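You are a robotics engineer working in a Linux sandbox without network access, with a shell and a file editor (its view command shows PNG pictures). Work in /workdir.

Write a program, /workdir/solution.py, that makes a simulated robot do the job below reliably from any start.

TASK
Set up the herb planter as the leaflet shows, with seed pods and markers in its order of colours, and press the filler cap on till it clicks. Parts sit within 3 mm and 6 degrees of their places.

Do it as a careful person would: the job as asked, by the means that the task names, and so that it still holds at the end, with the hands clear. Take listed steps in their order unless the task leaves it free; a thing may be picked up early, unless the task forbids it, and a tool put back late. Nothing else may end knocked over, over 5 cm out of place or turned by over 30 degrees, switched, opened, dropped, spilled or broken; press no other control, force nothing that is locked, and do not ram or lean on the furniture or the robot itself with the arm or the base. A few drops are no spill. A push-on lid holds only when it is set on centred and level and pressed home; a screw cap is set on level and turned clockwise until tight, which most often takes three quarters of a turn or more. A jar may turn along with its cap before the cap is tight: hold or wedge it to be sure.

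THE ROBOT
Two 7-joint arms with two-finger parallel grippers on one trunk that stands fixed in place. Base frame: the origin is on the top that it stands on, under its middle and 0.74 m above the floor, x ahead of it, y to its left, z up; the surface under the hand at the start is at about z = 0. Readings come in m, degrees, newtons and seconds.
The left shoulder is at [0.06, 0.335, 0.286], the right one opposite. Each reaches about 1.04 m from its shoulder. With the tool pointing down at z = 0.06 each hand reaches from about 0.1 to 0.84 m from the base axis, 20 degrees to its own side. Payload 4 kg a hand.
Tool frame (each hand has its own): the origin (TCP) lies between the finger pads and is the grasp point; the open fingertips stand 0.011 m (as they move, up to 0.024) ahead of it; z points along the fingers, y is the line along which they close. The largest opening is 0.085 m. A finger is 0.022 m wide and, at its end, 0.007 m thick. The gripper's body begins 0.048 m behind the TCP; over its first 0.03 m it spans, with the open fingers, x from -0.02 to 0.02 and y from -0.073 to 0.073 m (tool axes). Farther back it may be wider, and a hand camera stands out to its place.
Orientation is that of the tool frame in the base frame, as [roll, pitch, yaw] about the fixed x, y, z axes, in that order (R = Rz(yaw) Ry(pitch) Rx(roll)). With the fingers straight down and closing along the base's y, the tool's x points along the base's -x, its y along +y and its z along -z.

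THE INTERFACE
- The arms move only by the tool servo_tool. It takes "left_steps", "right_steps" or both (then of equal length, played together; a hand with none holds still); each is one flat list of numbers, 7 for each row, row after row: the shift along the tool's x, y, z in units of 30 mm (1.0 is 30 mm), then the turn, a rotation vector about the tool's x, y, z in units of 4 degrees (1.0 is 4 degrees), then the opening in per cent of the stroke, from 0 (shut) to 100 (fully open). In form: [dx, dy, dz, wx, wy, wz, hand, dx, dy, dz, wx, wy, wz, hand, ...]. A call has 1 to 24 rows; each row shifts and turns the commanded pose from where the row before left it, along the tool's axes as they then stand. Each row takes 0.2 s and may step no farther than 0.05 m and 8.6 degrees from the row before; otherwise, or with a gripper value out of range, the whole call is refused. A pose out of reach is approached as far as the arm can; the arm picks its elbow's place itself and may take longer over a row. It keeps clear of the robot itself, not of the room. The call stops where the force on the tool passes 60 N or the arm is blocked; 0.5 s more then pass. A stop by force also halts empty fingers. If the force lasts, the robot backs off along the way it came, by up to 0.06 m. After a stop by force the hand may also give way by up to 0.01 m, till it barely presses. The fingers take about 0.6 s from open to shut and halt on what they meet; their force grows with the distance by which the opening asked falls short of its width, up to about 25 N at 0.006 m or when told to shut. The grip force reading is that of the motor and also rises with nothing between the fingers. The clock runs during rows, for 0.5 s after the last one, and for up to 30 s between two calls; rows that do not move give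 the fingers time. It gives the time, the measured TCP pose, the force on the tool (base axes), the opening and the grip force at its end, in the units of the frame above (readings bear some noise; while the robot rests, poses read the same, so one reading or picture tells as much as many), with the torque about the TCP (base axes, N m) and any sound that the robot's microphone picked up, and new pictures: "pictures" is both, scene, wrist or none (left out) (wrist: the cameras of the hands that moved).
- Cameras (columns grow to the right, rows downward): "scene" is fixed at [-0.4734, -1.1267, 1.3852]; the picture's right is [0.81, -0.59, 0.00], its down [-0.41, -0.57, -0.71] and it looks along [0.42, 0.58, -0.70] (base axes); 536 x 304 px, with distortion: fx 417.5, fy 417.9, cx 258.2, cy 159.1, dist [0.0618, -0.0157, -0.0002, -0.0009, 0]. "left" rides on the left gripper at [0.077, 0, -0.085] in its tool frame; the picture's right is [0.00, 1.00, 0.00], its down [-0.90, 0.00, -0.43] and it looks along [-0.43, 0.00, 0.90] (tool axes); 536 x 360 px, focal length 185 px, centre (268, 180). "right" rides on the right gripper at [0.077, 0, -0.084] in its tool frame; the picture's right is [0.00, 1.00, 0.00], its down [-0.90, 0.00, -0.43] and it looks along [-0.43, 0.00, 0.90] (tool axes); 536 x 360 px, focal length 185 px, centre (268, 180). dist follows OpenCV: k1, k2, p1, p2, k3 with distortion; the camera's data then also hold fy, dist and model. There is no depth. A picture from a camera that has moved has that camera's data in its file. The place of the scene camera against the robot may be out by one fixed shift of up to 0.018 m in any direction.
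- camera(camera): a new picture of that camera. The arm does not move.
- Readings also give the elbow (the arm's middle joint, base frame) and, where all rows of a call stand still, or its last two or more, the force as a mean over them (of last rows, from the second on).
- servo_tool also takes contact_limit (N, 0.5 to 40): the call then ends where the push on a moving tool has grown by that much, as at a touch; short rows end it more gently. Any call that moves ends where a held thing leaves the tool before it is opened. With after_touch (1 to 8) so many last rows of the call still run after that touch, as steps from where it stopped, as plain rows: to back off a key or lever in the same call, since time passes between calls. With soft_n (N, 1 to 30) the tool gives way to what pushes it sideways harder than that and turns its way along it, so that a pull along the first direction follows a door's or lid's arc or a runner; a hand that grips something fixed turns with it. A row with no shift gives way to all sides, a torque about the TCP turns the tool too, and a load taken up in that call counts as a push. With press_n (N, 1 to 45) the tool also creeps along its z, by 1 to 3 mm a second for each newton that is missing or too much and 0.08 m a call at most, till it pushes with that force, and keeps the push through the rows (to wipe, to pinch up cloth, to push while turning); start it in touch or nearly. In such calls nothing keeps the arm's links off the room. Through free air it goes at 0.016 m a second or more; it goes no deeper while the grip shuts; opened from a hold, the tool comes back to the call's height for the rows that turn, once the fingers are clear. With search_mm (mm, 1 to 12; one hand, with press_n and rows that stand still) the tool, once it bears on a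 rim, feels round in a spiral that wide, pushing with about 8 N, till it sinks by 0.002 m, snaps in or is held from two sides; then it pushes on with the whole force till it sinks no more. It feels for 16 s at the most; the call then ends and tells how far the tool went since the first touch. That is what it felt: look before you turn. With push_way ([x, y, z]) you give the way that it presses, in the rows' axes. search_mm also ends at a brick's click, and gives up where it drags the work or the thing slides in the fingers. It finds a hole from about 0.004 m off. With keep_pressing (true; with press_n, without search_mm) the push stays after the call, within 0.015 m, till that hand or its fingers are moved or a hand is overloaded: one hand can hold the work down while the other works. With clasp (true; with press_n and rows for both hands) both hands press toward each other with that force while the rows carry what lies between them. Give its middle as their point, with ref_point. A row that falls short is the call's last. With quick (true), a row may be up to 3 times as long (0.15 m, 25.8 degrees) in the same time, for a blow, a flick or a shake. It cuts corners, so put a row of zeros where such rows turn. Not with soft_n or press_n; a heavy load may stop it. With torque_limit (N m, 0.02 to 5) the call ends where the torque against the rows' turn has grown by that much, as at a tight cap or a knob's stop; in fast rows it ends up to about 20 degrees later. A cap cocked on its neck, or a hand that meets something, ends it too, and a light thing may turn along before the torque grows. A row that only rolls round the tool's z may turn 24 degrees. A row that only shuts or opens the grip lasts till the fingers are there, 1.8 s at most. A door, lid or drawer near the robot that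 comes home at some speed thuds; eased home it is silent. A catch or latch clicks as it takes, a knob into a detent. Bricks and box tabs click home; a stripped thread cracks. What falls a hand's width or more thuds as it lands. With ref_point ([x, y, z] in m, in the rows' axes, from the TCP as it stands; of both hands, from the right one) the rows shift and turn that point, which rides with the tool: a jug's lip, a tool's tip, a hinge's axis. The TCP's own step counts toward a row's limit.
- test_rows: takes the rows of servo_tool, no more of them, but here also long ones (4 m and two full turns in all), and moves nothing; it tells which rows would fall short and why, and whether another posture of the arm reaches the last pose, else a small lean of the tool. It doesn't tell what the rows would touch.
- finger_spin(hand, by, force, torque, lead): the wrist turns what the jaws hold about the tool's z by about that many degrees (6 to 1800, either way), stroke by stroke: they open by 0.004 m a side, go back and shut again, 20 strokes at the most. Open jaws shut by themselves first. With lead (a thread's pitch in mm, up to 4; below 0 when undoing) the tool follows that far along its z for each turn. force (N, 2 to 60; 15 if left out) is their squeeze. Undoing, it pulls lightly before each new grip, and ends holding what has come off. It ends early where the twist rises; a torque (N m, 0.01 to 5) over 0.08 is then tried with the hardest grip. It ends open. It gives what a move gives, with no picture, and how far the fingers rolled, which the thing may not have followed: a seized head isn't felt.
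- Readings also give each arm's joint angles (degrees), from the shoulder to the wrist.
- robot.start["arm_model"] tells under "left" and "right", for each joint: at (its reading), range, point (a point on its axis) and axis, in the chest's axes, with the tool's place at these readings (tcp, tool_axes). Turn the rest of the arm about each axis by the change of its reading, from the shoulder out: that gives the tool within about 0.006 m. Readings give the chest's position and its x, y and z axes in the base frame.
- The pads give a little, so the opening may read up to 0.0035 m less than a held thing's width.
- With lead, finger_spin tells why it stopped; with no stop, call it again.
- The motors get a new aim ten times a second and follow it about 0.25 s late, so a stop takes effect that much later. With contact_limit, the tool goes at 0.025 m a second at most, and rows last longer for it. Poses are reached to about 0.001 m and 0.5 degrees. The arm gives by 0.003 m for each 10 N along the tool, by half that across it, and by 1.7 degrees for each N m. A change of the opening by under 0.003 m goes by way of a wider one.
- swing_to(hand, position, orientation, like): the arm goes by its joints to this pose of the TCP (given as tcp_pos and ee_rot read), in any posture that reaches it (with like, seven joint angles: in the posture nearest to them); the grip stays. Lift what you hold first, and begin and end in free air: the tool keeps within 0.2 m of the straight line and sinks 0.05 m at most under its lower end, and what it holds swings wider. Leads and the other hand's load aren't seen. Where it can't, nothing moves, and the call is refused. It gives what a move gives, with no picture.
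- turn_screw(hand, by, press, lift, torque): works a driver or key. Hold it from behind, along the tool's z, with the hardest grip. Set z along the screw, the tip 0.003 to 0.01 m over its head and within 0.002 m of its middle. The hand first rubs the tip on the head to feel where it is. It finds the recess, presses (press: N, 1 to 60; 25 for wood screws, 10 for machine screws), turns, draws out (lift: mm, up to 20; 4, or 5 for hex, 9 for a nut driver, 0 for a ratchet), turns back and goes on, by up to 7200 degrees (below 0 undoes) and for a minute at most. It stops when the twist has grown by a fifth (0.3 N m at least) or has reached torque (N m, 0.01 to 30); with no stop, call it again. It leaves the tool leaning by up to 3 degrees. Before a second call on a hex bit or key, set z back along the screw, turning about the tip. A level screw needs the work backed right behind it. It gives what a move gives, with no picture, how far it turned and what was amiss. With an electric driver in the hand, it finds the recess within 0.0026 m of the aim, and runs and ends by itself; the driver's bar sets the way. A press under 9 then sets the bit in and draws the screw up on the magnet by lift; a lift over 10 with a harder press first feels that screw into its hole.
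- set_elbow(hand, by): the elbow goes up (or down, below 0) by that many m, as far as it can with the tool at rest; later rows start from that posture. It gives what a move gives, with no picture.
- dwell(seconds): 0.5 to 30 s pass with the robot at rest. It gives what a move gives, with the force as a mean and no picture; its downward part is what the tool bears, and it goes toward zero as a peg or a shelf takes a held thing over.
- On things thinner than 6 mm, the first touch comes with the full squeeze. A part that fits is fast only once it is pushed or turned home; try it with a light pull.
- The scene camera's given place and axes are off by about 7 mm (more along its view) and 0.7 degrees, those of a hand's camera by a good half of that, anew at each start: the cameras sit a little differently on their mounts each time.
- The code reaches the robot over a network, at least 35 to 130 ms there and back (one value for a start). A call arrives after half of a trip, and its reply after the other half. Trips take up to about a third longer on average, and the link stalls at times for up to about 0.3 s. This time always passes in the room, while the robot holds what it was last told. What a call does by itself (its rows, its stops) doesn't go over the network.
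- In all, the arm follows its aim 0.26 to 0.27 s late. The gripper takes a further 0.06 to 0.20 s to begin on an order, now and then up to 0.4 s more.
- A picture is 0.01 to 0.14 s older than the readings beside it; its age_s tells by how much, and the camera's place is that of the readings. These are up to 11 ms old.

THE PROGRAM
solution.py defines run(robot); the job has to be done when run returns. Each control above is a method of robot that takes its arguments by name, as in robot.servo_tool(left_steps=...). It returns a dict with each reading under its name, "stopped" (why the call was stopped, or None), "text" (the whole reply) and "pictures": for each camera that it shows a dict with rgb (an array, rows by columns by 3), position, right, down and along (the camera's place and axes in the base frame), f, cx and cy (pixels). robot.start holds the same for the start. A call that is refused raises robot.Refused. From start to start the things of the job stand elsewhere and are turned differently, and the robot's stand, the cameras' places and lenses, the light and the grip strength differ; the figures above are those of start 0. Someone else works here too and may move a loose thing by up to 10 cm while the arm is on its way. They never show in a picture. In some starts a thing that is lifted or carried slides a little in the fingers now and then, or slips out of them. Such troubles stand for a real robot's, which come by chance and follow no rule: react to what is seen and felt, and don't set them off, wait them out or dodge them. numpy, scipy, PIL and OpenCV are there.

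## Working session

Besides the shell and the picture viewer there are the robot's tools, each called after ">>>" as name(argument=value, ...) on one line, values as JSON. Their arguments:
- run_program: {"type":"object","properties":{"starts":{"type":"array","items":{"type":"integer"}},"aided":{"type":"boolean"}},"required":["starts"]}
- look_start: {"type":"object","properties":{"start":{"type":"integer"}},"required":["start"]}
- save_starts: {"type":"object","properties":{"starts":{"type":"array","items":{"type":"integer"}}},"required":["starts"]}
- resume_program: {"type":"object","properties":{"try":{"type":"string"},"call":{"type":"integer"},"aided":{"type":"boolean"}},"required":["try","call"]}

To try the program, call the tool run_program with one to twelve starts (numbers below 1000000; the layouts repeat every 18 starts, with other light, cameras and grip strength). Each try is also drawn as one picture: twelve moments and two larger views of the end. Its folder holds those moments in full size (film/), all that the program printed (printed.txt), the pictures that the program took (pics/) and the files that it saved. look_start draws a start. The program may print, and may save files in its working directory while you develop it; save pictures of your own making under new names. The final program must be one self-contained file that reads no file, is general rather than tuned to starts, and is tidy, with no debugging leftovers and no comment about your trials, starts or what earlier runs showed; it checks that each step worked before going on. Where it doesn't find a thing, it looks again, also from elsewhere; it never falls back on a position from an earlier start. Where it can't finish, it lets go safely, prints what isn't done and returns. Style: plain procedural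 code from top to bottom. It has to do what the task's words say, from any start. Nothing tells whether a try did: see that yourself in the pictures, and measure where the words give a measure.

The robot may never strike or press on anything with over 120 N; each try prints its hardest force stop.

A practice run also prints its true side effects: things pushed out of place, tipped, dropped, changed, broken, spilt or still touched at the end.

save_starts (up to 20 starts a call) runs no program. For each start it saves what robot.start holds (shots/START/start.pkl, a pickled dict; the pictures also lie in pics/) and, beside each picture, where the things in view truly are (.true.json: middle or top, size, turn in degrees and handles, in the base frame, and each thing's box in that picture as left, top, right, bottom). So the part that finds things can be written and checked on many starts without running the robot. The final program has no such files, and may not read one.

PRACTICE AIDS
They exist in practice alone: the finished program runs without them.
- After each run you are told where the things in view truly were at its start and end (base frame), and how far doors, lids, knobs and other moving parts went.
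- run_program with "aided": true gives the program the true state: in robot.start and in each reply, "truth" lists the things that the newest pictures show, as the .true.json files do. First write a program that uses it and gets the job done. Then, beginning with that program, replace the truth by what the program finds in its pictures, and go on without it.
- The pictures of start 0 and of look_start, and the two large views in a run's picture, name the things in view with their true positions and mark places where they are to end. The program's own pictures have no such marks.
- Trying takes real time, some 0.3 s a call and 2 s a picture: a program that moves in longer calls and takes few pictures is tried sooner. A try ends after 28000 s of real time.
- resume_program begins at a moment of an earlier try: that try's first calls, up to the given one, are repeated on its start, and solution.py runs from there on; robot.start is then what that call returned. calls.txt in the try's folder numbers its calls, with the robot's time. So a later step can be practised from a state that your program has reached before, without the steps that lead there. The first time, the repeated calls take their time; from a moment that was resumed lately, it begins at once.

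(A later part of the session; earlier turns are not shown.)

>>> run_program(starts=[0,4,10,13], aided=true)

```text
start 0: the program crashed; ended at 819 s after 510 calls; force stops 0; side effects: none; picture: runs/012_start0/film.png
truly, at the start (base frame, m): planter deck middle [0.302, 0.226, 0.025], turned -1.0 degrees; pod cup middle [0.108, -0.499, 0.03], turned 29.0 degrees; basil seed pod middle [0.333, -0.338, 0.042], turned 68.0 degrees; sprouting dome middle [0.241, -0.445, 0.028], turned -80.0 degrees; basil marker middle [0.269, 0.323, 0.03], turned -91.0 degrees; pod cup middle [0.046, -0.214, 0.03], turned -127.0 degrees; chive seed pod middle [0.281, -0.21, 0.042], turned 79.0 degrees; sprouting dome middle [0.545, -0.317, 0.02], turned -100.0 degrees; chive marker middle [0.409, 0.32, 0.03], turned -91.0 degrees; pod cup middle [0.149, 0.023, 0.03], turned -122.0 degrees; dill seed pod middle [0.162, -0.141, 0.034], turned 136.0 degrees; sprouting dome middle [0.504, -0.511, 0.02], turned -29.0 degrees; dill marker middle [0.199, 0.324, 0.03], turned -91.0 degrees; pod cup middle [0.327, -0.27, 0.038], turned -96.0 degrees; thyme seed pod middle [0.432, -0.135, 0.034], turned -42.0 degrees; sprouting dome middle [0.405, -0.265, 0.028], turned -116.0 degrees
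truly, at the end (base frame, m): planter deck middle [0.318, -0.023, 0.077], turned -90.0 degrees; pod cup middle [0.108, -0.499, 0.03], turned 29.0 degrees; basil seed pod middle [0.333, -0.338, 0.042], turned 68.0 degrees; sprouting dome middle [0.241, -0.445, 0.028], turned -80.0 degrees; pod cup middle [0.046, -0.214, 0.03], turned -127.0 degrees; chive seed pod middle [0.281, -0.21, 0.042], turned 79.0 degrees; sprouting dome middle [0.545, -0.317, 0.02], turned -100.0 degrees; sprouting dome middle [0.504, -0.511, 0.02], turned -29.0 degrees; pod cup middle [0.327, -0.27, 0.038], turned -96.0 degrees; thyme seed pod middle [0.432, -0.135, 0.034], turned -42.0 degrees; sprouting dome middle [0.405, -0.265, 0.028], turned -116.0 degrees; filler cap middle [0.356, -0.098, 0.07], turned 89.0 degrees; pot board middle [0.317, -0.327, 0.004], turned -90.0 degrees; planter trough middle [0.317, -0.022, 0.034], turned -90.0 degrees; label board middle [0.303, 0.284, 0.017], turned -91.0 degrees; address label middle [0.282, -0.762, 0.075], turned -90.0 degrees
-0.3] w 0.0853   {'stops so far': 10}
   pic 87
   . r 811.0 n 5 p [ 0.259 -0.424  0.178] err [ 0.  -1.  -2.3] 0.2 sw -2 roll 180 q7 0.1 F [-0.4, -0.4, 0.1] w 0.0853   {'stops so far': 10}
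   . r 811.8 n 1 p [ 0.26  -0.424  0.178] err [ 0.3  0.  -0.1] 0.3 sw -1 roll 180 q7 0.3 F [0.1, -0.4, 0.4] w 0.0853   {'stops so far': 10}
   pic 88
   . r 816.1 n 17 p [ 0.261 -0.422  0.18 ] err [ 1.4  0.6 -0.3] 0.2 sw -2 roll 229 q7 48.1 F [-0.7, 0.2, 0.2] w 0.0853   {'stops so far': 10}
   . r 816.8 n 1 p [ 0.261 -0.422  0.18 ] err [-0.2 -0.1  0.1] 0.2 sw -2 roll 228 q7 48.1 F [0.5, -0.2, 0.2] w 0.0853   {'stops so far': 10}
   pic 89
   . r 818.1 n 3 p [ 0.277 -0.368  0.18 ] err [0.1 0.6 0.3] 0.4 sw -3 roll 229 q7 47.8 F [-0.3, 0.6, -0.7] w 0.0853   {'stops so far': 10}
   . r 818.9 n 1 p [ 0.277 -0.368  0.18 ] err [ 0.  -0.4  0.1] 0.3 sw -2 roll 229 q7 48.1 F [0.0, 0.6, 0.4] w 0.0853   {'stops so far': 10}
   pic 90
Traceback (most recent call last):
  File "solution.py", line 1515, in run
    if not do_step(w, kind):
           ~~~~~~~^^^^^^^^^
  File "solution.py", line 1498, in do_step
    install(w, plan)
    ~~~~~~~^^^^^^^^^
  File "solution.py", line 1472, in install
    if not pick(w, plan):
           ~~~~^^^^^^^^^
  File "solution.py", line 1341, in pick
    search(w, gone[0]['p'])
    ~~~~~~^^^^^^^^^^^^^^^^^
  File "solution.py", line 1130, in search
    views = survey(w, table_points(w, area), 2.2, views)
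  File "solution.py", line 1067, in survey
    if travel(w, hand, p[best], R[best]):
       ~~~~~~^^^^^^^^^^^^^^^^^^^^^^^^^^^
  File "solution.py", line 488, in travel
    if not follow(w, hand, poses[first:first + chunk]):
           ~~~~~~^^^^^^^^^^^^^^^^^^^^^^^^^^^^^^^^^^^^^
  File "solution.py", line 409, in follow
    reply = play(w, hand, line(pose(w, hand), *part[0], 0.049) + part[1:], **options)
  File "solution.py", line 379, in play
    w['read'] = w['robot'].servo_tool(**{hand + '_steps': rows}, **options)
                ~~~~~~~~~~~~~~~~~~~~~^^^^^^^^^^^^^^^^^^^^^^^^^^^^^^^^^^^^^^
Refused: row 20 steps farther than a row can; nothing moved

start 4: the program ran to its end; ended at 1566 s after 1130 calls; force stops 0; side effects: none; picture: runs/012_start4/film.png
truly, at the start (base frame, m): planter deck middle [0.33, 0.094, 0.025], turned -4.0 degrees; pod cup middle [0.225, -0.284, 0.03], turned -56.0 degrees; basil seed pod middle [0.466, -0.49, 0.042], turned -173.0 degrees; sprouting dome middle [0.223, -0.685, 0.02], turned -178.0 degrees; basil marker middle [0.301, 0.192, 0.03], turned -94.0 degrees; pod cup middle [0.475, -0.219, 0.03], turned -4.0 degrees; chive seed pod middle [0.482, -0.547, 0.042], turned -88.0 degrees; sprouting dome middle [0.393, -0.402, 0.028], turned -106.0 degrees; chive marker middle [0.441, 0.182, 0.03], turned -94.0 degrees; pod cup middle [0.315, -0.371, 0.038], turned 20.0 degrees; dill seed pod middle [0.6, -0.462, 0.034], turned -117.0 degrees; sprouting dome middle [0.406, -0.61, 0.026], turned -40.0 degrees; dill marker middle [0.231, 0.196, 0.03], turned -94.0 degrees; pod cup middle [0.197, -0.195, 0.03], turned -113.0 degrees; thyme seed pod middle [0.26, -0.457, 0.042], turned -68.0 degrees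; sprouting dome middle [0.583, -0.557, 0.02], turned -137.0 degrees
truly, at the end (base frame, m): planter deck middle [0.368, -0.173, 0.077], turned -90.0 degrees; pod cup middle [0.372, -0.214, 0.049], turned -87.0 degrees; basil seed pod middle [0.372, -0.064, 0.056], turned 142.0 degrees; sprouting dome middle [0.372, -0.214, 0.088], turned -134.0 degrees; basil marker middle [0.329, -0.066, 0.087], turned -90.0 degrees; pod cup middle [0.37, -0.132, 0.049], turned 15.0 degrees; chive seed pod middle [0.37, -0.132, 0.056], turned -28.0 degrees; sprouting dome middle [0.371, -0.28, 0.088], turned -122.0 degrees; chive marker middle [0.329, -0.132, 0.087], turned -91.0 degrees; pod cup middle [0.371, -0.28, 0.049], turned 35.0 degrees; dill seed pod middle [0.372, -0.213, 0.056], turned -102.0 degrees; sprouting dome middle [0.372, -0.065, 0.088], turned -148.0 degrees; dill marker middle [0.328, -0.216, 0.087], turned -90.0 degrees; pod cup middle [0.372, -0.065, 0.049], turned -60.0 degrees; thyme seed pod middle [0.372, -0.28, 0.056], turned -84.0 degrees; sprouting dome middle [0.37, -0.132, 0.088], turned 13.0 degrees

start 10: the program ran to its end; ended at 50 s after 27 calls; force stops 0; side effects: none; picture: runs/012_start10/film.png
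truly, at the start (base frame, m): planter deck middle [0.33, 0.451, 0.025], turned -177.0 degrees; pod cup middle [0.171, 0.035, 0.02], turned 129.0 degrees; basil seed pod middle [0.183, 0.197, 0.034], turned 159.0 degrees; sprouting dome middle [0.236, -0.215, 0.025], turned 73.0 degrees; basil marker middle [0.332, 0.571, 0.03], turned -90.0 degrees; pod cup middle [0.624, -0.038, 0.03], turned 103.0 degrees; chive seed pod middle [0.221, -0.049, 0.042], turned -81.0 degrees; sprouting dome middle [0.476, -0.182, 0.028], turned -106.0 degrees; chive marker middle [0.472, 0.571, 0.03], turned -90.0 degrees; pod cup middle [0.332, 0.041, 0.038], turned -13.0 degrees; dill seed pod middle [0.353, -0.074, 0.042], turned -112.0 degrees; sprouting dome middle [0.486, 0.092, 0.02], turned 167.0 degrees; dill marker middle [0.262, 0.571, 0.03], turned -90.0 degrees; pod cup middle [0.107, -0.008, 0.03], turned 36.0 degrees; thyme seed pod middle [0.215, 0.127, 0.034], turned 28.0 degrees; sprouting dome middle [0.439, -0.285, 0.02], turned 67.0 degrees
truly, at the end (base frame, m): planter deck middle [0.33, 0.451, 0.025], turned -177.0 degrees; pod cup middle [0.171, 0.035, 0.02], turned 129.0 degrees; basil seed pod middle [0.183, 0.197, 0.034], turned 159.0 degrees; sprouting dome middle [0.236, -0.215, 0.025], turned 73.0 degrees; basil marker middle [0.332, 0.571, 0.03], turned -90.0 degrees; pod cup middle [0.624, -0.038, 0.03], turned 103.0 degrees; chive seed pod middle [0.221, -0.049, 0.042], turned -81.0 degrees; sprouting dome middle [0.476, -0.182, 0.028], turned -106.0 degrees; chive marker middle [0.472, 0.571, 0.03], turned -90.0 degrees; pod cup middle [0.332, 0.041, 0.038], turned -13.0 degrees; dill seed pod middle [0.353, -0.074, 0.042], turned -112.0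 degrees; sprouting dome middle [0.486, 0.092, 0.02], turned 167.0 degrees; dill marker middle [0.262, 0.571, 0.03], turned -90.0 degrees; pod cup middle [0.107, -0.008, 0.03], turned 36.0 degrees; thyme seed pod middle [0.215, 0.127, 0.034], turned 28.0 degrees; sprouting dome middle [0.439, -0.285, 0.02], turned 67.0 degrees
q7 -8.6 F [-0.3, -1.1, 0.2] w 0.0849   
   pic 5
   . r 19.3 n 6 p [ 0.239 -0.545  0.279] err [-1.3  0.1 -0.9] 0.2 sw -7 roll 181 q7 -5.3 F [-0.9, -0.3, -0.6] w 0.0849   
   . r 20.1 n 1 p [ 0.24  -0.544  0.279] err [0.9 0.2 0.2] 0.2 sw -7 roll 180 q7 -5.3 F [-0.6, 0.1, -0.6] w 0.0849   
   pic 6
   . r 22.0 n 6 p [ 0.337 -0.378  0.28 ] err [0.7 0.7 0. ] 0.5 sw -3 roll 179 q7 -2.5 F [0.2, 0.1, 0.5] w 0.0849   
   . r 22.8 n 1 p [ 0.336 -0.378  0.28 ] err [-0.4 -0.1 -0.5] 0.3 sw -3 roll 180 q7 -2.4 F [0.1, 0.4, -0.1] w 0.0849   
   pic 7
   . r 25.0 n 7 p [ 0.29  -0.171  0.28 ] err [-0.1 -1.   0.4] 0.4 sw -2 roll 180 q7 0.0 F [0.3, 0.1, 0.5] w 0.0849   
   . r 25.8 n 1 p [ 0.29  -0.171  0.28 ] err [ 0.2 -0.5  0.1] 0.2 sw -2 roll 180 q7 0.1 F [-0.4, 0.0, -0.6] w 0.0849   
   pic 8
   . r 27.6 n 6 p [ 0.155 -0.067  0.28 ] err [-1.3 -0.1 -0.4] 0.1 sw -1 roll 180 q7 0.3 F [-0.3, -0.5, 0.2] w 0.0849   
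   . r 28.4 n 1 p [ 0.156 -0.068  0.279] err [ 1.  -0.3 -0.2] 0.3 sw -1 roll 180 q7 0.6 F [-0.2, -0.2, 0.8] w 0.0849   
   pic 9
calibrate [('tank', [0.366, 0.2272, 0.0], 0.0, 0.82)] [-0.3  1.2 -0.2  0.2 -0.9  0.5] [ 0.7  2.   5.6 -6.6  5.1 -5.8]
bounds [0.22, 0.0, 0.45]
   . r 34.1 n 6 p [0.31  0.105 0.33 ] err [-0.   1.9  0.2] 0.8 sw -2 roll 181 q7 0.0 F [-0.2, 0.0, 0.4] w 0.0849   
   . r 35.0 n 1 p [0.31  0.105 0.331] err [-0.7  0.2  0.5] 0.4 sw -2 roll 180 q7 -0.3 F [0.3, -0.5, 0.7] w 0.0849   
   pic 10
   . r 39.6 n 20 p [0.301 0.013 0.299] err [-0.2 -0.4 -0.8] 0.4 sw -5 roll 264 q7 81.4 F [0.1, 0.5, 1.1] w 0.0849   
   . r 40.4 n 1 p [0.301 0.013 0.3  ] err [0.2 0.  0.4] 0.2 sw -5 roll 264 q7 81.3 F [-0.2, -0.2, -0.2] w 0.0849   
   pic 11
   . r 45.1 n 20 p [ 0.396 -0.08   0.328] err [-0.2 -0.5  0.1] 0.1 sw -1 roll 187 q7 7.5 F [-0.9, 0.4, 0.0] w 0.0849   
   . r 46.1 n 2 p [ 0.404 -0.089  0.33 ] err [-0.2  0.4 -0.1] 0.1 sw -1 roll 180 q7 0.3 F [-0.4, -0.3, 0.0] w 0.0849   
   . r 46.9 n 1 p [ 0.404 -0.089  0.33 ] err [0.  0.2 0.2] 0.2 sw -1 roll 180 q7 0.3 F [0.8, 1.0, 0.2] w 0.0849   
   pic 12
   . r 49.2 n 7 p [ 0.48  -0.332  0.33 ] err [ 0.2 -1.5  0.3] 0.2 sw -2 roll 180 q7 -0.4 F [0.1, -0.5, 0.3] w 0.0849   
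   . r 50.0 n 1 p [ 0.48  -0.331  0.33 ] err [0.1 0.5 0.1] 0.1 sw -2 roll 180 q7 -0.5 F [0.1, -0.1, -0.9] w 0.0849   
   pic 13
calibrate [('tank', [0.3666, 0.2273, 0.0], 0.0, 0.87)] [-0.6  1.2  0.1  0.  -1.3  1.2] [ 0.3  5.3  5.9  1.8  5.2 -5.9]
bounds [0.21, 0.0, 0.44]
Not done: the planter, its leaflet or the walls round them were not found.

start 13: the program crashed; ended at 1208 s after 682 calls; force stops 0; side effects: none; picture: runs/012_start13/film.png
truly, at the start (base frame, m): planter deck middle [0.304, 0.241, 0.025], turned 3.0 degrees; pod cup middle [0.082, -0.226, 0.03], turned 82.0 degrees; sprouting dome middle [0.544, -0.483, 0.02], turned -12.0 degrees; basil marker middle [0.264, 0.335, 0.03], turned -87.0 degrees; pod cup middle [0.441, -0.212, 0.038], turned -108.0 degrees; chive seed pod middle [0.201, -0.057, 0.034], turned -156.0 degrees; sprouting dome middle [0.225, -0.32, 0.028], turned 93.0 degrees; chive marker middle [0.403, 0.343, 0.03], turned -87.0 degrees; pod cup middle [0.273, -0.221, 0.038], turned -161.0 degrees; sprouting dome middle [0.226, -0.398, 0.028], turned -75.0 degrees; dill marker middle [0.194, 0.331, 0.03], turned -87.0 degrees; pod cup middle [0.159, -0.146, 0.03], turned -31.0 degrees; thyme seed pod middle [0.436, -0.405, 0.042], turned -65.0 degrees; sprouting dome middle [0.611, -0.37, 0.02], turned -162.0 degrees; thyme marker middle [0.334, 0.339, 0.03], turned -87.0 degrees; float gauge middle [0.234, 0.503, 0.041], turned 90.0 degrees
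truly, at the end (base frame, m): planter deck middle [0.316, -0.023, 0.077], turned -90.0 degrees; pod cup middle [0.32, -0.132, 0.049], turned 39.0 degrees; basil seed pod middle [0.321, 0.083, 0.056], turned 61.0 degrees; sprouting dome middle [0.544, -0.483, 0.02], turned -12.0 degrees; basil marker middle [0.269, 0.335, 0.03], turned -87.0 degrees; pod cup middle [0.32, 0.083, 0.049], turned 165.0 degrees; chive seed pod middle [0.319, 0.018, 0.056], turned -157.0 degrees; sprouting dome middle [0.225, -0.32, 0.028], turned 93.0 degrees; chive marker middle [0.275, 0.019, 0.087], turned -90.0 degrees; pod cup middle [0.319, 0.018, 0.049], turned 154.0 degrees; dill seed pod middle [0.32, -0.067, 0.056], turned 59.0 degrees; sprouting dome middle [0.226, -0.398, 0.028], turned -75.0 degrees; pod cup middle [0.32, -0.066, 0.049], turned -4.0 degrees; thyme seed pod middle [0.32, -0.133, 0.056], turned -154.0 degrees; sprouting dome middle [0.611, -0.37, 0.02], turned -162.0 degrees; thyme marker middle [0.275, -0.13, 0.087], turned -90.0 degrees
sw -25 roll 314 q7 -129.9 F [-0.7, -0.5, 0.6] w 0.0119   
   . l 1189.3 n 5 p [ 0.275 -0.128  0.154] err [-0.6  0.5  0. ] 0.1 sw -25 roll 315 q7 -131.7 F [0.3, -0.5, 0.1] w 0.0119   
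   . l 1190.7 n 1 p [ 0.275 -0.128  0.153] err [ 0.1  0.  -0.7] 0.0 sw -25 roll 315 q7 -131.7 F [0.2, -0.3, -0.4] w 0.0853   
   . l 1191.5 n 1 p [ 0.275 -0.128  0.153] err [0. 0. 0.] 0.0 sw -25 roll 315 q7 -131.7 F [-0.2, -0.1, 0.6] w 0.0853   
   pic 163
CONFIRM red marker ('0.66 39', array([ 3.5,  0. , -0.1]), 0.3)
  AUDIT red marker [ 0.4  0.7 -0.9] tilt 0/0 
PICK green marker right lean -10 total 2.9 [0.2667 0.3317 0.008 ] tilt 0 goal -108
   . l 1194.5 n 7 p [0.434 0.083 0.216] err [-0.2 -1.9  0.6] 0.2 sw -17 roll 264 q7 -86.7 F [-0.2, 0.6, -0.2] w 0.0853   
   . l 1197.3 n 7 p [0.443 0.341 0.283] err [ 0.5  1.1 -1.2] 0.2 sw -11 roll 207 q7 -35.8 F [-0.7, 1.0, -0.3] w 0.0853   
   . l 1198.8 n 5 p [0.343 0.496 0.34 ] err [-3.2  1.4  0.5] 0.2 sw -1 roll 161 q7 3.4 F [-0.3, 0.5, 0.2] w 0.0853   
elbow left -1 -20
   . r 1208.0 n 21 p [0.533 0.02  0.227] err [-0.4 -1.7 -1.1] 0.4 sw -5 roll 197 q7 14.8 F [-0.7, -0.8, 0.6] w 0.0853   
Traceback (most recent call last):
  File "solution.py", line 1515, in run
    if not do_step(w, kind):
           ~~~~~~~^^^^^^^^^
  File "solution.py", line 1498, in do_step
    install(w, plan)
    ~~~~~~~^^^^^^^^^
  File "solution.py", line 1472, in install
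    if not pick(w, plan):
           ~~~~^^^^^^^^^
  File "solution.py", line 1328, in pick
    if not travel(w, hand, top, R):
           ~~~~~~^^^^^^^^^^^^^^^^^
  File "solution.py", line 488, in travel
    if not follow(w, hand, poses[first:first + chunk]):
           ~~~~~~^^^^^^^^^^^^^^^^^^^^^^^^^^^^^^^^^^^^^
  File "solution.py", line 409, in follow
    reply = play(w, hand, line(pose(w, hand), *part[0], 0.049) + part[1:], **options)
  File "solution.py", line 379, in play
    w['read'] = w['robot'].servo_tool(**{hand + '_steps': rows}, **options)
                ~~~~~~~~~~~~~~~~~~~~~^^^^^^^^^^^^^^^^^^^^^^^^^^^^^^^^^^^^^^
Refused: row 9 steps farther than a row can; nothing moved
```

```bash
cd /workdir; grep -v '^   \.' runs/012_start4/printed.txt | grep -v '^   pic\|spot' | cut -c1-330 | head -230
```

```text
calibrate [('tank', [0.3668, -0.1723, 0.0], 0.0, 0.86)] [ 1.1 -1.   1.  -0.4  2.5  3.2] [ 0.8  5.3  2.2 -0.9 -7.6  5.6]
bounds [0.25, 0.17, 0.43]
order (0, 1, 2, 3) 9.6028 8.0694
elbow left -10 -18
elbow left 10 1
elbow left 3 -21
elbow left -52 -25
survey 412 views 27 need 0.3541
calibrate [('deck', [0.3296, 0.0934, 0.0088], 0.1, 0.96), ('tank', [0.3668, -0.1722, 0.0], 0.0, 0.81)] [-0.7  1.6  0.7 -0.   3.2  4.9] [ 0.9  4.8  2.1 -2.2 -8.   5.9]
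 0.34 0.34 0.32 0.31 0.31 0.3  0.29 0.26 0.26]
  AUDIT deck [-0.4 -0.6  0.3] tilt 0/0; green pod [0.1 0.  0. ] tilt 0/0; green marker [-0.1 -0.2 -0.9] tilt 0/0; purple pod [ 0. -0.  0.] tilt 0/0; purple marker [-0.1  0.2 -0.9] tilt 0/0; yellow pod [0.2 0.5 0. ] tilt 0/0; yellow marker [-0.2  0.5 -0.9] tilt 0/0; red pod [-0.1 -0.2  0. ] tilt 0/0; red marker [-0.2 -0.  -0.9] t
PICK deck right lean 10 total 3.0 [0.3296 0.0934 0.0088] tilt 0 goal -108
  AUDIT deck [-0.3 -0.5  0.2] tilt 0/0 
  AUDIT deck [-0.4 -0.5  0.2] tilt 0/0 
PUT deck score 1.5 [ 0.3668 -0.1722  0.0604]
  hold deck match 0.93 285 first 0.93 shift [ 0.1  0.  -0.5] [-0.1 -0.1  0. ]
  AUDIT deck [-0.1 -0.1  0.5] tilt 0/0; deck [ 0.1 -0.1  1. ] tilt 0/0 
  hold deck match 0.94 285 first 0.94 shift [ 0. -0. -0.] [ 0. -0. -0.]
  AUDIT deck [ 0.4 -0.3  1.3] tilt 0/0; deck [ 0.4 -0.3  1.3] tilt 0/0 
  lower (np.float64(0.0), 0) [-0.6 -0.5  0.4]
survey 4 views 2 need 0.0557
calibrate [('deck', [0.3679, -0.1736, 0.0611], 0.4, 0.93), ('tank', [0.3686, -0.1736, 0.0], 0.0, 0.69)] [0. 0. 0. 0. 0. 0.] [ 0.9  2.3  0.7 -8.2 -1.5  5. ]
  AUDIT deck [ 1.9 -0.6  0.6] tilt 0/0 
PICK cap left lean -10 total 2.7 [0.4785 0.2207 0.008 ] tilt 0 goal -108
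elbow left -51 -20
PUT cap score 1.2 [ 0.4063 -0.2484  0.0588]
  hold cap match 0.76 22 first 0.76 shift [-0.5  0.  -1. ] [-0.  -0.1 -0. ]
  hold cap match 0.71 22 first 0.71 shift [ 1.5  0.  -1.4] [-0.  -0.1 -0. ]
  lower (np.float64(0.0), 0) [ 0.2 -1.   5.3]
  lower (np.float64(-1.2), 0) [ 0.2 -1.7  5.5]
  lower (np.float64(1.2), 0) [0.  0.5 1.2]
CONFIRM cap ('0.74 61', array([-1. ,  0.7, -0.4]), 0.1)
PICK gauge left lean 10 total 3.2 [0.6432 0.096  0.    ] tilt 0 goal -108
elbow left -55 -24
PUT gauge score 1.6 [ 0.4076 -0.0984  0.0148]
  hold gauge match 0.48 27 first 0.48 shift [-0.1 -0.1 -0.7] [ 0.  -0.2 -0. ]
  hold gauge match 0.16 27 first 0.16 shift [-0.1 -0.  -0.1] [ 0.  -0.3 -0. ]
  lower (np.float64(0.0), 0) [ 0.2  0.  50.8]
  lower (np.float64(-1.2), 0) [0.5 0.3 1.2]
CONFIRM gauge ('0.62 54', array([ 0.8,  0.5, -0.3]), 0.2)
PICK cup left lean 0 total 3.0 [ 0.1974 -0.1947 -0.    ] tilt 0 goal -108
  AUDIT cup [-0.2 -1.6 -0.3] tilt 0/0 
  AUDIT cup [-0.7 -1.1 -0.3] tilt 0/0 
PUT cup score 1.3 [ 0.3714 -0.0655  0.0185]
  hold cup match 0.69 46 first 0.69 shift [-0.6 -0.   1.9] [0.1 0.4 0. ]
  AUDIT cup [-1.1 -1.2  0.3] tilt 0/0; cup [-0.6 -0.6 -1.6] tilt 1/0 
  hold cup match 0.62 42 first 0.47 shift [-16.4   0.    3.5] [  0.  -14.7  -0. ]
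  AUDIT cup [-0.4 -0.2 -0.8] tilt 0/0; cup [ 5.8  6.2 -5.2] tilt 15/0 
  lower (np.float64(0.0), 0) [-0.8 -0.3 37.6]
  lower (np.float64(-1.2), 0) [-1.1 -0.7 37.8]
  lower (np.float64(1.2), 0) [ 1.6  1.  37.2]
  lower (np.float64(0.0), -1.0) [ 0.4 -0.7 37.9]
  lower (np.float64(0.0), 1.0) [-0.4  0.5 37.5]
  lower (np.float64(-1.2), -1.0) [ 0.  -2.3 38.5]
  lower (np.float64(-1.2), 1.0) [-1.5 -0.8 37.8]
  lower (np.float64(1.2), -1.0) [ 1.9  0.3 37.2]
  lower (np.float64(1.2), 1.0) [ 0.4  1.3 37.1]
  lower (np.float64(-2.4), 0) [-1.5 -1.3 38. ]
  lower (np.float64(2.4), 0) [ 1.7  1.7 36.8]
  lower (np.float64(-2.4), -1.0) [-1.1 -2.2 38.2]
  lower (np.float64(-2.4), 1.0) [-2.4 -0.8 38. ]
  lower (np.float64(2.4), -1.0) [ 2.2  1.6 36.7]
  lower (np.float64(2.4), 1.0) [ 1.9  2.7 36.1]
  lower (np.float64(-3.5999999999999996), 0) [-3.2 -3.1 38.5]
  lower (np.float64(3.5999999999999996), 0) [ 1.4  2.4 36.3]
  lower (np.float64(-3.5999999999999996), -1.0) [-1.8 -3.4 38.7]
  lower (np.float64(-3.5999999999999996), 1.0) [-3.6 -2.2 38.4]
  lower (np.float64(3.5999999999999996), -1.0) [ 3.3  2.4 36.3]
  lower (np.float64(3.5999999999999996), 1.0) [ 2.   3.5 35.7]
PUT cup score 1.7 [ 0.3714 -0.0655  0.0185]
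elbow left -61 -20
  hold cup match 0.63 49 first 0.63 shift [-1.7  0.  -0.9] [ 0.  -3.2 -0. ]
  AUDIT cup [-7.5 -2.  -8.2] tilt 0/17; cup [-7.7 -2.  -7.8] tilt 3/17 
  hold cup match 0.63 51 first 0.63 shift [-0.3  0.  -0.4] [ 0.  -0.8  0. ]
  AUDIT cup [-7.3 -2.3 -8.4] tilt 0/21; cup [-7.3 -2.4 -8.1] tilt 1/21 
  lower (np.float64(0.0), 0) [-0.6  0.3 36.5]
  lower (np.float64(-1.2), 0) [ 1.   0.5 36.8]
  lower (np.float64(1.2), 0) [-1.6  0.5 35.9]
  lower (np.float64(0.0), -1.0) [-1.4  1.8 36. ]
  lower (np.float64(0.0), 1.0) [-0.  -1.5 36.4]
  lower (np.float64(-1.2), -1.0) [ 0.9  1.1 37. ]
  lower (np.float64(-1.2), 1.0) [ 1.7 -0.3 37.1]
  lower (np.float64(1.2), -1.0) [-1.7  0.8 35.8]
  lower (np.float64(1.2), 1.0) [-1.3 -0.7 35.8]
  lower (np.float64(-2.4), 0) [ 2.6  0.5 37.5]
  lower (np.float64(2.4), 0) [-2.5 -1.3 35.3]
  lower (np.float64(-2.4), -1.0) [ 1.3  1.6 37. ]
  lower (np.float64(-2.4), 1.0) [ 2.4 -1.  37.4]
  lower (np.float64(2.4), -1.0) [-2.1  0.6 35.2]
  lower (np.float64(2.4), 1.0) [-2.4 -2.2 35.3]
  lower (np.float64(-3.5999999999999996), 0) [ 3.4  0.8 37.7]
  lower (np.float64(3.5999999999999996), 0) [-4.1 -0.4 34.4]
  lower (np.float64(-3.5999999999999996), -1.0) [ 2.5  1.3 37.2]
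  lower (np.float64(-3.5999999999999996), 1.0) [ 2.6 -0.7 37.5]
  lower (np.float64(3.5999999999999996), -1.0) [-3.4  0.6 34.8]
  lower (np.float64(3.5999999999999996), 1.0) [-3.7 -1.2 34.6]
PUT cup score 1.6 [ 0.3714 -0.0655  0.0185]
  hold cup match 0.60 50 first 0.60 shift [ 0.2 -0.   0.6] [-0.   0.1  0. ]
  AUDIT cup [ 1.7  8.5 -7.9] tilt 0/24; cup [ 1.6  8.3 -8.4] tilt 0/24 
  hold cup match 0.63 52 first 0.63 shift [-0. -0.  0.] [-0. -0. -0.]
  AUDIT cup [ 1.5  8.4 -8.5] tilt 0/24; cup [ 1.6  8.4 -8.6] tilt 0/24 
  lower (np.float64(0.0), 0) [ 0.7  0.3 35.7]
  lower (np.float64(-1.2), 0) [-0.2 -1.2 36.4]
  lower (np.float64(1.2), 0) [ 0.7  1.6 35.4]
  lower (np.float64(0.0), -1.0) [ 0.3 -0.1 35.9]
  lower (np.float64(0.0), 1.0) [-1.2  0.1 35.9]
  lower (np.float64(-1.2), -1.0) [ 0.6 -1.4 36.6]
  lower (np.float64(-1.2), 1.0) [-1.5 -0.8 36.2]
  lower (np.float64(1.2), -1.0) [ 1.1  1.5 35.1]
  lower (np.float64(1.2), 1.0) [-1.4  1.4 35.5]
  lower (np.float64(-2.4), 0) [ 0.  -2.8 37.1]
  lower (np.float64(2.4), 0) [ 0.9  2.3 34.8]
  lower (np.float64(-2.4), -1.0) [-0.3 -3.5 37.4]
  lower (np.float64(-2.4), 1.0) [-2.  -2.5 36.7]
  lower (np.float64(2.4), -1.0) [ 1.4  1.9 35.1]
  lower (np.float64(2.4), 1.0) [-0.3  2.  34.9]
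  lower (np.float64(-3.5999999999999996), 0) [-0.3 -3.5 37.6]
  lower (np.float64(3.5999999999999996), 0) [ 1.1  3.6 34.1]
  lower (np.float64(-3.5999999999999996), -1.0) [-0.3 -2.9 37. ]
  lower (np.float64(-3.5999999999999996), 1.0) [-2.1 -2.6 37. ]
  lower (np.float64(3.5999999999999996), -1.0) [ 1.9  3.2 34.3]
  lower (np.float64(3.5999999999999996), 1.0) [-0.6  3.3 34.1]
PUT FAILED True
PUT cup score 1.7 [ 0.1963 -0.1961 -0.    ]
  hold cup match 0.59 50 first 0.59 shift [0.2 0.  0.2] [0.  0.1 0. ]
  AUDIT cup [ 3.3  7.8 -9.2] tilt 0/26; cup [ 3.2  7.6 -9.3] tilt 0/26 
  hold cup match 0.58 50 first 0.58 shift [-0.1  0.   0.2] [0. 0. 0.]
  AUDIT cup [ 3.6  8.  -8.7] tilt 0/25; cup [ 3.6  8.1 -8.9] tilt 0/25 
  lower (np.float64(0.0), 0) [-0.6  0.2 -6.2]
elbow left -50 -21
survey 45 views 13 need 0.1261
  AUDIT deck [-0.1 -0.6 -0.1] tilt 0/0; green pod [0.1 0.  0. ] tilt 0/0; green marker [-0.1 -0.2 -0.9] tilt 0/0; purple pod [ 0. -0.  0.] tilt 0/0; purple marker [-0.1  0.2 -0.9] tilt 0/0; yellow pod [0.2 0.5 0. ] tilt 0/0; yellow marker [-0.2  0.5 -0.9] tilt 0/0; red pod [-0.1 -0.2  0. ] tilt 0/0; red marker [-0.2 -0.  -0.9] t
PICK cup left lean 0 total 3.0 [ 0.187  -0.2178 -0.    ] tilt 0 goal -108
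  AUDIT cup [ 1.3 -1.7 -0.3] tilt 0/0 
  AUDIT cup [ 0.3 -1.8 -0.3] tilt 0/0 
PUT cup score 1.3 [ 0.3714 -0.0655  0.0185]
  hold cup match 0.70 44 first 0.70 shift [-0.7  0.1  1.7] [ 0.   0.6 -0. ]
  AUDIT cup [ 0.9 -1.6 -0.1] tilt 0/0; cup [ 0.2 -1.  -1.9] tilt 1/0 
  hold cup match 0.64 41 first 0.49 shift [-16.2   0.    3. ] [  0.  -15.1  -0. ]
  AUDIT cup [ 0.1 -0.8 -1.6] tilt 0/1; cup [-5.9  5.2 -5.5] tilt 15/1 
  lower (np.float64(0.0), 0) [ 0.4 -0.2 37.7]
  lower (np.float64(-1.2), 0) [ 0.8 -0.9 37.9]
  lower (np.float64(1.2), 0) [-0.5  1.  36.8]
  lower (np.float64(0.0), -1.0) [ 0.9  1.2 37.6]
  lower (np.float64(0.0), 1.0) [-1.3 -0.8 37.7]
  lower (np.float64(-1.2), -1.0) [ 1.6 -0.2 37.8]
  lower (np.float64(-1.2), 1.0) [-0.2 -1.8 38. ]
  lower (np.float64(1.2), -1.0) [-0.6  1.2 37. ]
  lower (np.float64(1.2), 1.0) [-1.7  0.7 37.4]
  lower (np.float64(-2.4), 0) [ 1.7 -1.4 38.3]
  lower (np.float64(2.4), 0) [-1.5  1.5 36.6]
  lower (np.float64(-2.4), -1.0) [ 1.8 -1.1 37.9]
  lower (np.float64(-2.4), 1.0) [ 1.3 -2.6 38.4]
  lower (np.float64(2.4), -1.0) [-2.   2.5 -1.6]
CONFIRM cup ('0.89 66', array([ 1.2, -0.3, -0.5]), 0.5)
  AUDIT cup [-0.6 -0.5 -0.8] tilt 0/0 
PICK cup right lean 10 total 2.9 [ 0.4743 -0.2183 -0.    ] tilt 0 goal -42
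  AUDIT cup [ 1.2 -0.2 -0.3] tilt 0/0 
  AUDIT cup [ 1.  -0.3 -2.9] tilt 0/0 
PUT cup score 1.3 [ 0.3717 -0.1315  0.0185]
  hold cup match 0.84 72 first 0.84 shift [-0.3  0.4  0.1] [ 0.1 -0.1 -0. ]
  AUDIT cup [ 1.   1.1 -1.1] tilt 0/1; cup [ 1.1  0.6 -1.1] tilt 0/1 
  hold cup match 0.69 73 first 0.69 shift [ 0.3  0.1 -0. ] [ 0.   0.6 -0. ]
  AUDIT cup [ 1.7  0.6 -1.8] tilt 0/0; cup [ 1.8  0.6 -1.8] tilt 1/0 
  lower (np.float64(0.0), 0) [-0.6 -0.6 -0.9]
CONFIRM cup ('0.82 58', array([ 0.4, -0.2, -0.2]), 0.2)
  AUDIT cup [ 1.7  0.5 -0.8] tilt 0/0 
PICK cup left lean -10 total 2.9 [ 0.2255 -0.2834 -0.    ] tilt 0 goal 42
elbow left -51 -47
  AUDIT cup [ 0.4 -1.1 -0.3] tilt 0/0 
  AUDIT cup [ 0.6 -1.  -0.3] tilt 0/0 
PUT cup score 1.3 [ 0.3721 -0.2155  0.0185]
  hold cup match 0.82 42 first 0.82 shift [-1.8  0.1  2.3] [ 0.1 -2.2  0. ]
  AUDIT cup [ 0.4 -0.1  0.2] tilt 0/0; cup [ 0.1  0.  -2.4] tilt 2/0 
  hold cup match 0.81 42 first 0.81 shift [-0.6  0.   0.3] [ 0.  -0.2  0. ]
  AUDIT cup [-0.5 -0.1 -2.6] tilt 0/2; cup [-0.8  0.1 -3.1] tilt 1/2 
  lower (np.float64(0.0), 0) [ 0.1 -1.  -2. ]
CONFIRM cup ('0.90 68', array([ 0.8, -1.4, -0.7]), 0.5)
  AUDIT cup [ 0.1  0.5 -0.8] tilt 0/0 
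PICK cup right lean 10 total 2.7 [ 0.315 -0.371  0.008] tilt 0 goal 108
  AUDIT cup [ 1.4 -1.8 -0.3] tilt 0/0 
  AUDIT cup [ 2.  -1.4 -0.3] tilt 0/0 
PUT cup score 1.4 [ 0.3724 -0.2815  0.0185]
  hold cup match 0.87 73 first 0.87 shift [-0.8  0.2  0.5] [ 0.2 -0.5 -0. ]
  AUDIT cup [ 2.5 -1.  -0.5] tilt 0/1; cup [ 1.9 -1.3 -0.9] tilt 1/1 
  hold cup match 0.67 72 first 0.67 shift [ 0.4  0.1 -0.3] [ 0.1  0.6 -0. ]
  AUDIT cup [ 2.3 -1.4 -0.6] tilt 1/0; cup [ 2.4 -1.5 -0.4] tilt 1/0 
  lower (np.float64(0.0), 0) [0.4 0.4 0.4]
CONFIRM cup ('0.88 58', array([ 0.1, -0.2,  0.2]), 0.1)
  AUDIT cup [ 1.4 -0.5 -0.8] tilt 0/0 
PICK green pod right lean 0 total 2.9 [ 0.4661 -0.49    0.008 ] tilt 0 goal -108
  AUDIT green pod [ 1.3 -1.3  0. ] tilt 0/0 
  AUDIT green pod [ 1.  -1.5  0. ] tilt 0/0 
PUT green pod score 1.2 [ 0.3714 -0.0655  0.0214]
elbow right 39 14
  hold green pod match 0.76 82 first 0.76 shift [ 0.5  0.4 -0.4] [ 0.1 -0.4  0. ]
  AUDIT green pod [ 0.5 -1.1  0.5] tilt 0/1; green pod [ 0.3 -1.9  0.9] tilt 0/1 
  hold green pod match 0.73 83 first 0.73 shift [1.6 0.1 0.1] [0.1 1.7 0. ]
  AUDIT green pod [ 0.2 -2.   0.6] tilt 0/1; green pod [ 0.2 -2.6  0.5] tilt 2/1 
  lower (np.float64(0.0), 0) [ 0.  -0.4  1.1]
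CONFIRM green pod ('0.77 31', array([-0.6,  1.2,  0.3]), 0.0)
  AUDIT green pod [-0.6 -2.5 -0.6] tilt 0/0 
PICK purple pod right lean 0 total 2.8 [ 0.482 -0.547  0.008] tilt 0 goal -42
  AUDIT purple pod [ 1.1 -2.   0. ] tilt 0/0 
  AUDIT purple pod [ 1.1 -1.8  0. ] tilt 0/0 
PUT purple pod score 1.1 [ 0.3717 -0.1315  0.0214]
  hold purple pod match 0.76 80 first 0.76 shift [-0.1  0.2 -0.8] [ 0.1 -0.6 -0. ]
  AUDIT purple pod [ 1.3  0.1 -0.5] tilt 0/1; purple pod [ 1.6 -0.   0.3] tilt 1/1 
  hold purple pod match 0.69 81 first 0.69 shift [ 1.3  0.1 -0.2] [0.1 1.2 0. ]
  AUDIT purple pod [2.  0.1 0.2] tilt 0/1; purple pod [2.5 0.2 0.4] tilt 1/1 
  lower (np.float64(0.0), 0) [ 0.4 -0.   1.5]
CONFIRM purple pod ('0.84 31', array([-0.9, -0.7,  0.2]), 0.1)
  AUDIT purple pod [ 2.7  0.5 -0.6] tilt 0/0 
PICK yellow pod right lean 10 total 2.8 [ 0.6002 -0.4615  0.    ] tilt 0 goal 42
  AUDIT yellow pod [ 1.1 -1.1  0. ] tilt 0/0 
  AUDIT yellow pod [ 1.  -1.2  0. ] tilt 0/0 
PUT yellow pod score 1.2 [ 0.3721 -0.2155  0.0214]
  hold yellow pod match 0.80 90 first 0.80 shift [-0.9  0.3 -0.4] [ 0.1 -0.  -0. ]
  AUDIT yellow pod [ 1.5 -1.6 -0.3] tilt 0/1; yellow pod [ 0.6 -1.3  0.3] tilt 0/1 
  hold yellow pod match 0.68 92 first 0.68 shift [0.6 0.1 0.1] [ 0.1  1.  -0. ]
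  AUDIT yellow pod [ 0.4 -1.7 -0. ] tilt 0/1; yellow pod [ 0.3 -1.8 -0.2] tilt 1/1 
  lower (np.float64(0.0), 0) [-0.4 -0.5  0.8]
CONFIRM yellow pod ('0.78 31', array([-0.8,  0.2,  0. ]), 0.1)
  AUDIT yellow pod [ 1.1 -1.5 -0.6] tilt 0/0 
PICK red pod right lean 10 total 2.6 [ 0.2599 -0.4572  0.008 ] tilt 0 goal 108
  AUDIT red pod [ 1.2 -2.3  0. ] tilt 0/0 
  AUDIT red pod [ 1.8 -2.1  0. ] tilt 0/0 
PUT red pod score 1.2 [ 0.3724 -0.2815  0.0214]
  hold red pod match 0.81 91 first 0.81 shift [-1.3  0.5 -0.9] [ 0.1 -1.5 -0. ]
  AUDIT red pod [ 1.1 -1.4 -0.6] tilt 0/0; red pod [ 0.6 -1.7  0.5] tilt 1/0 
```

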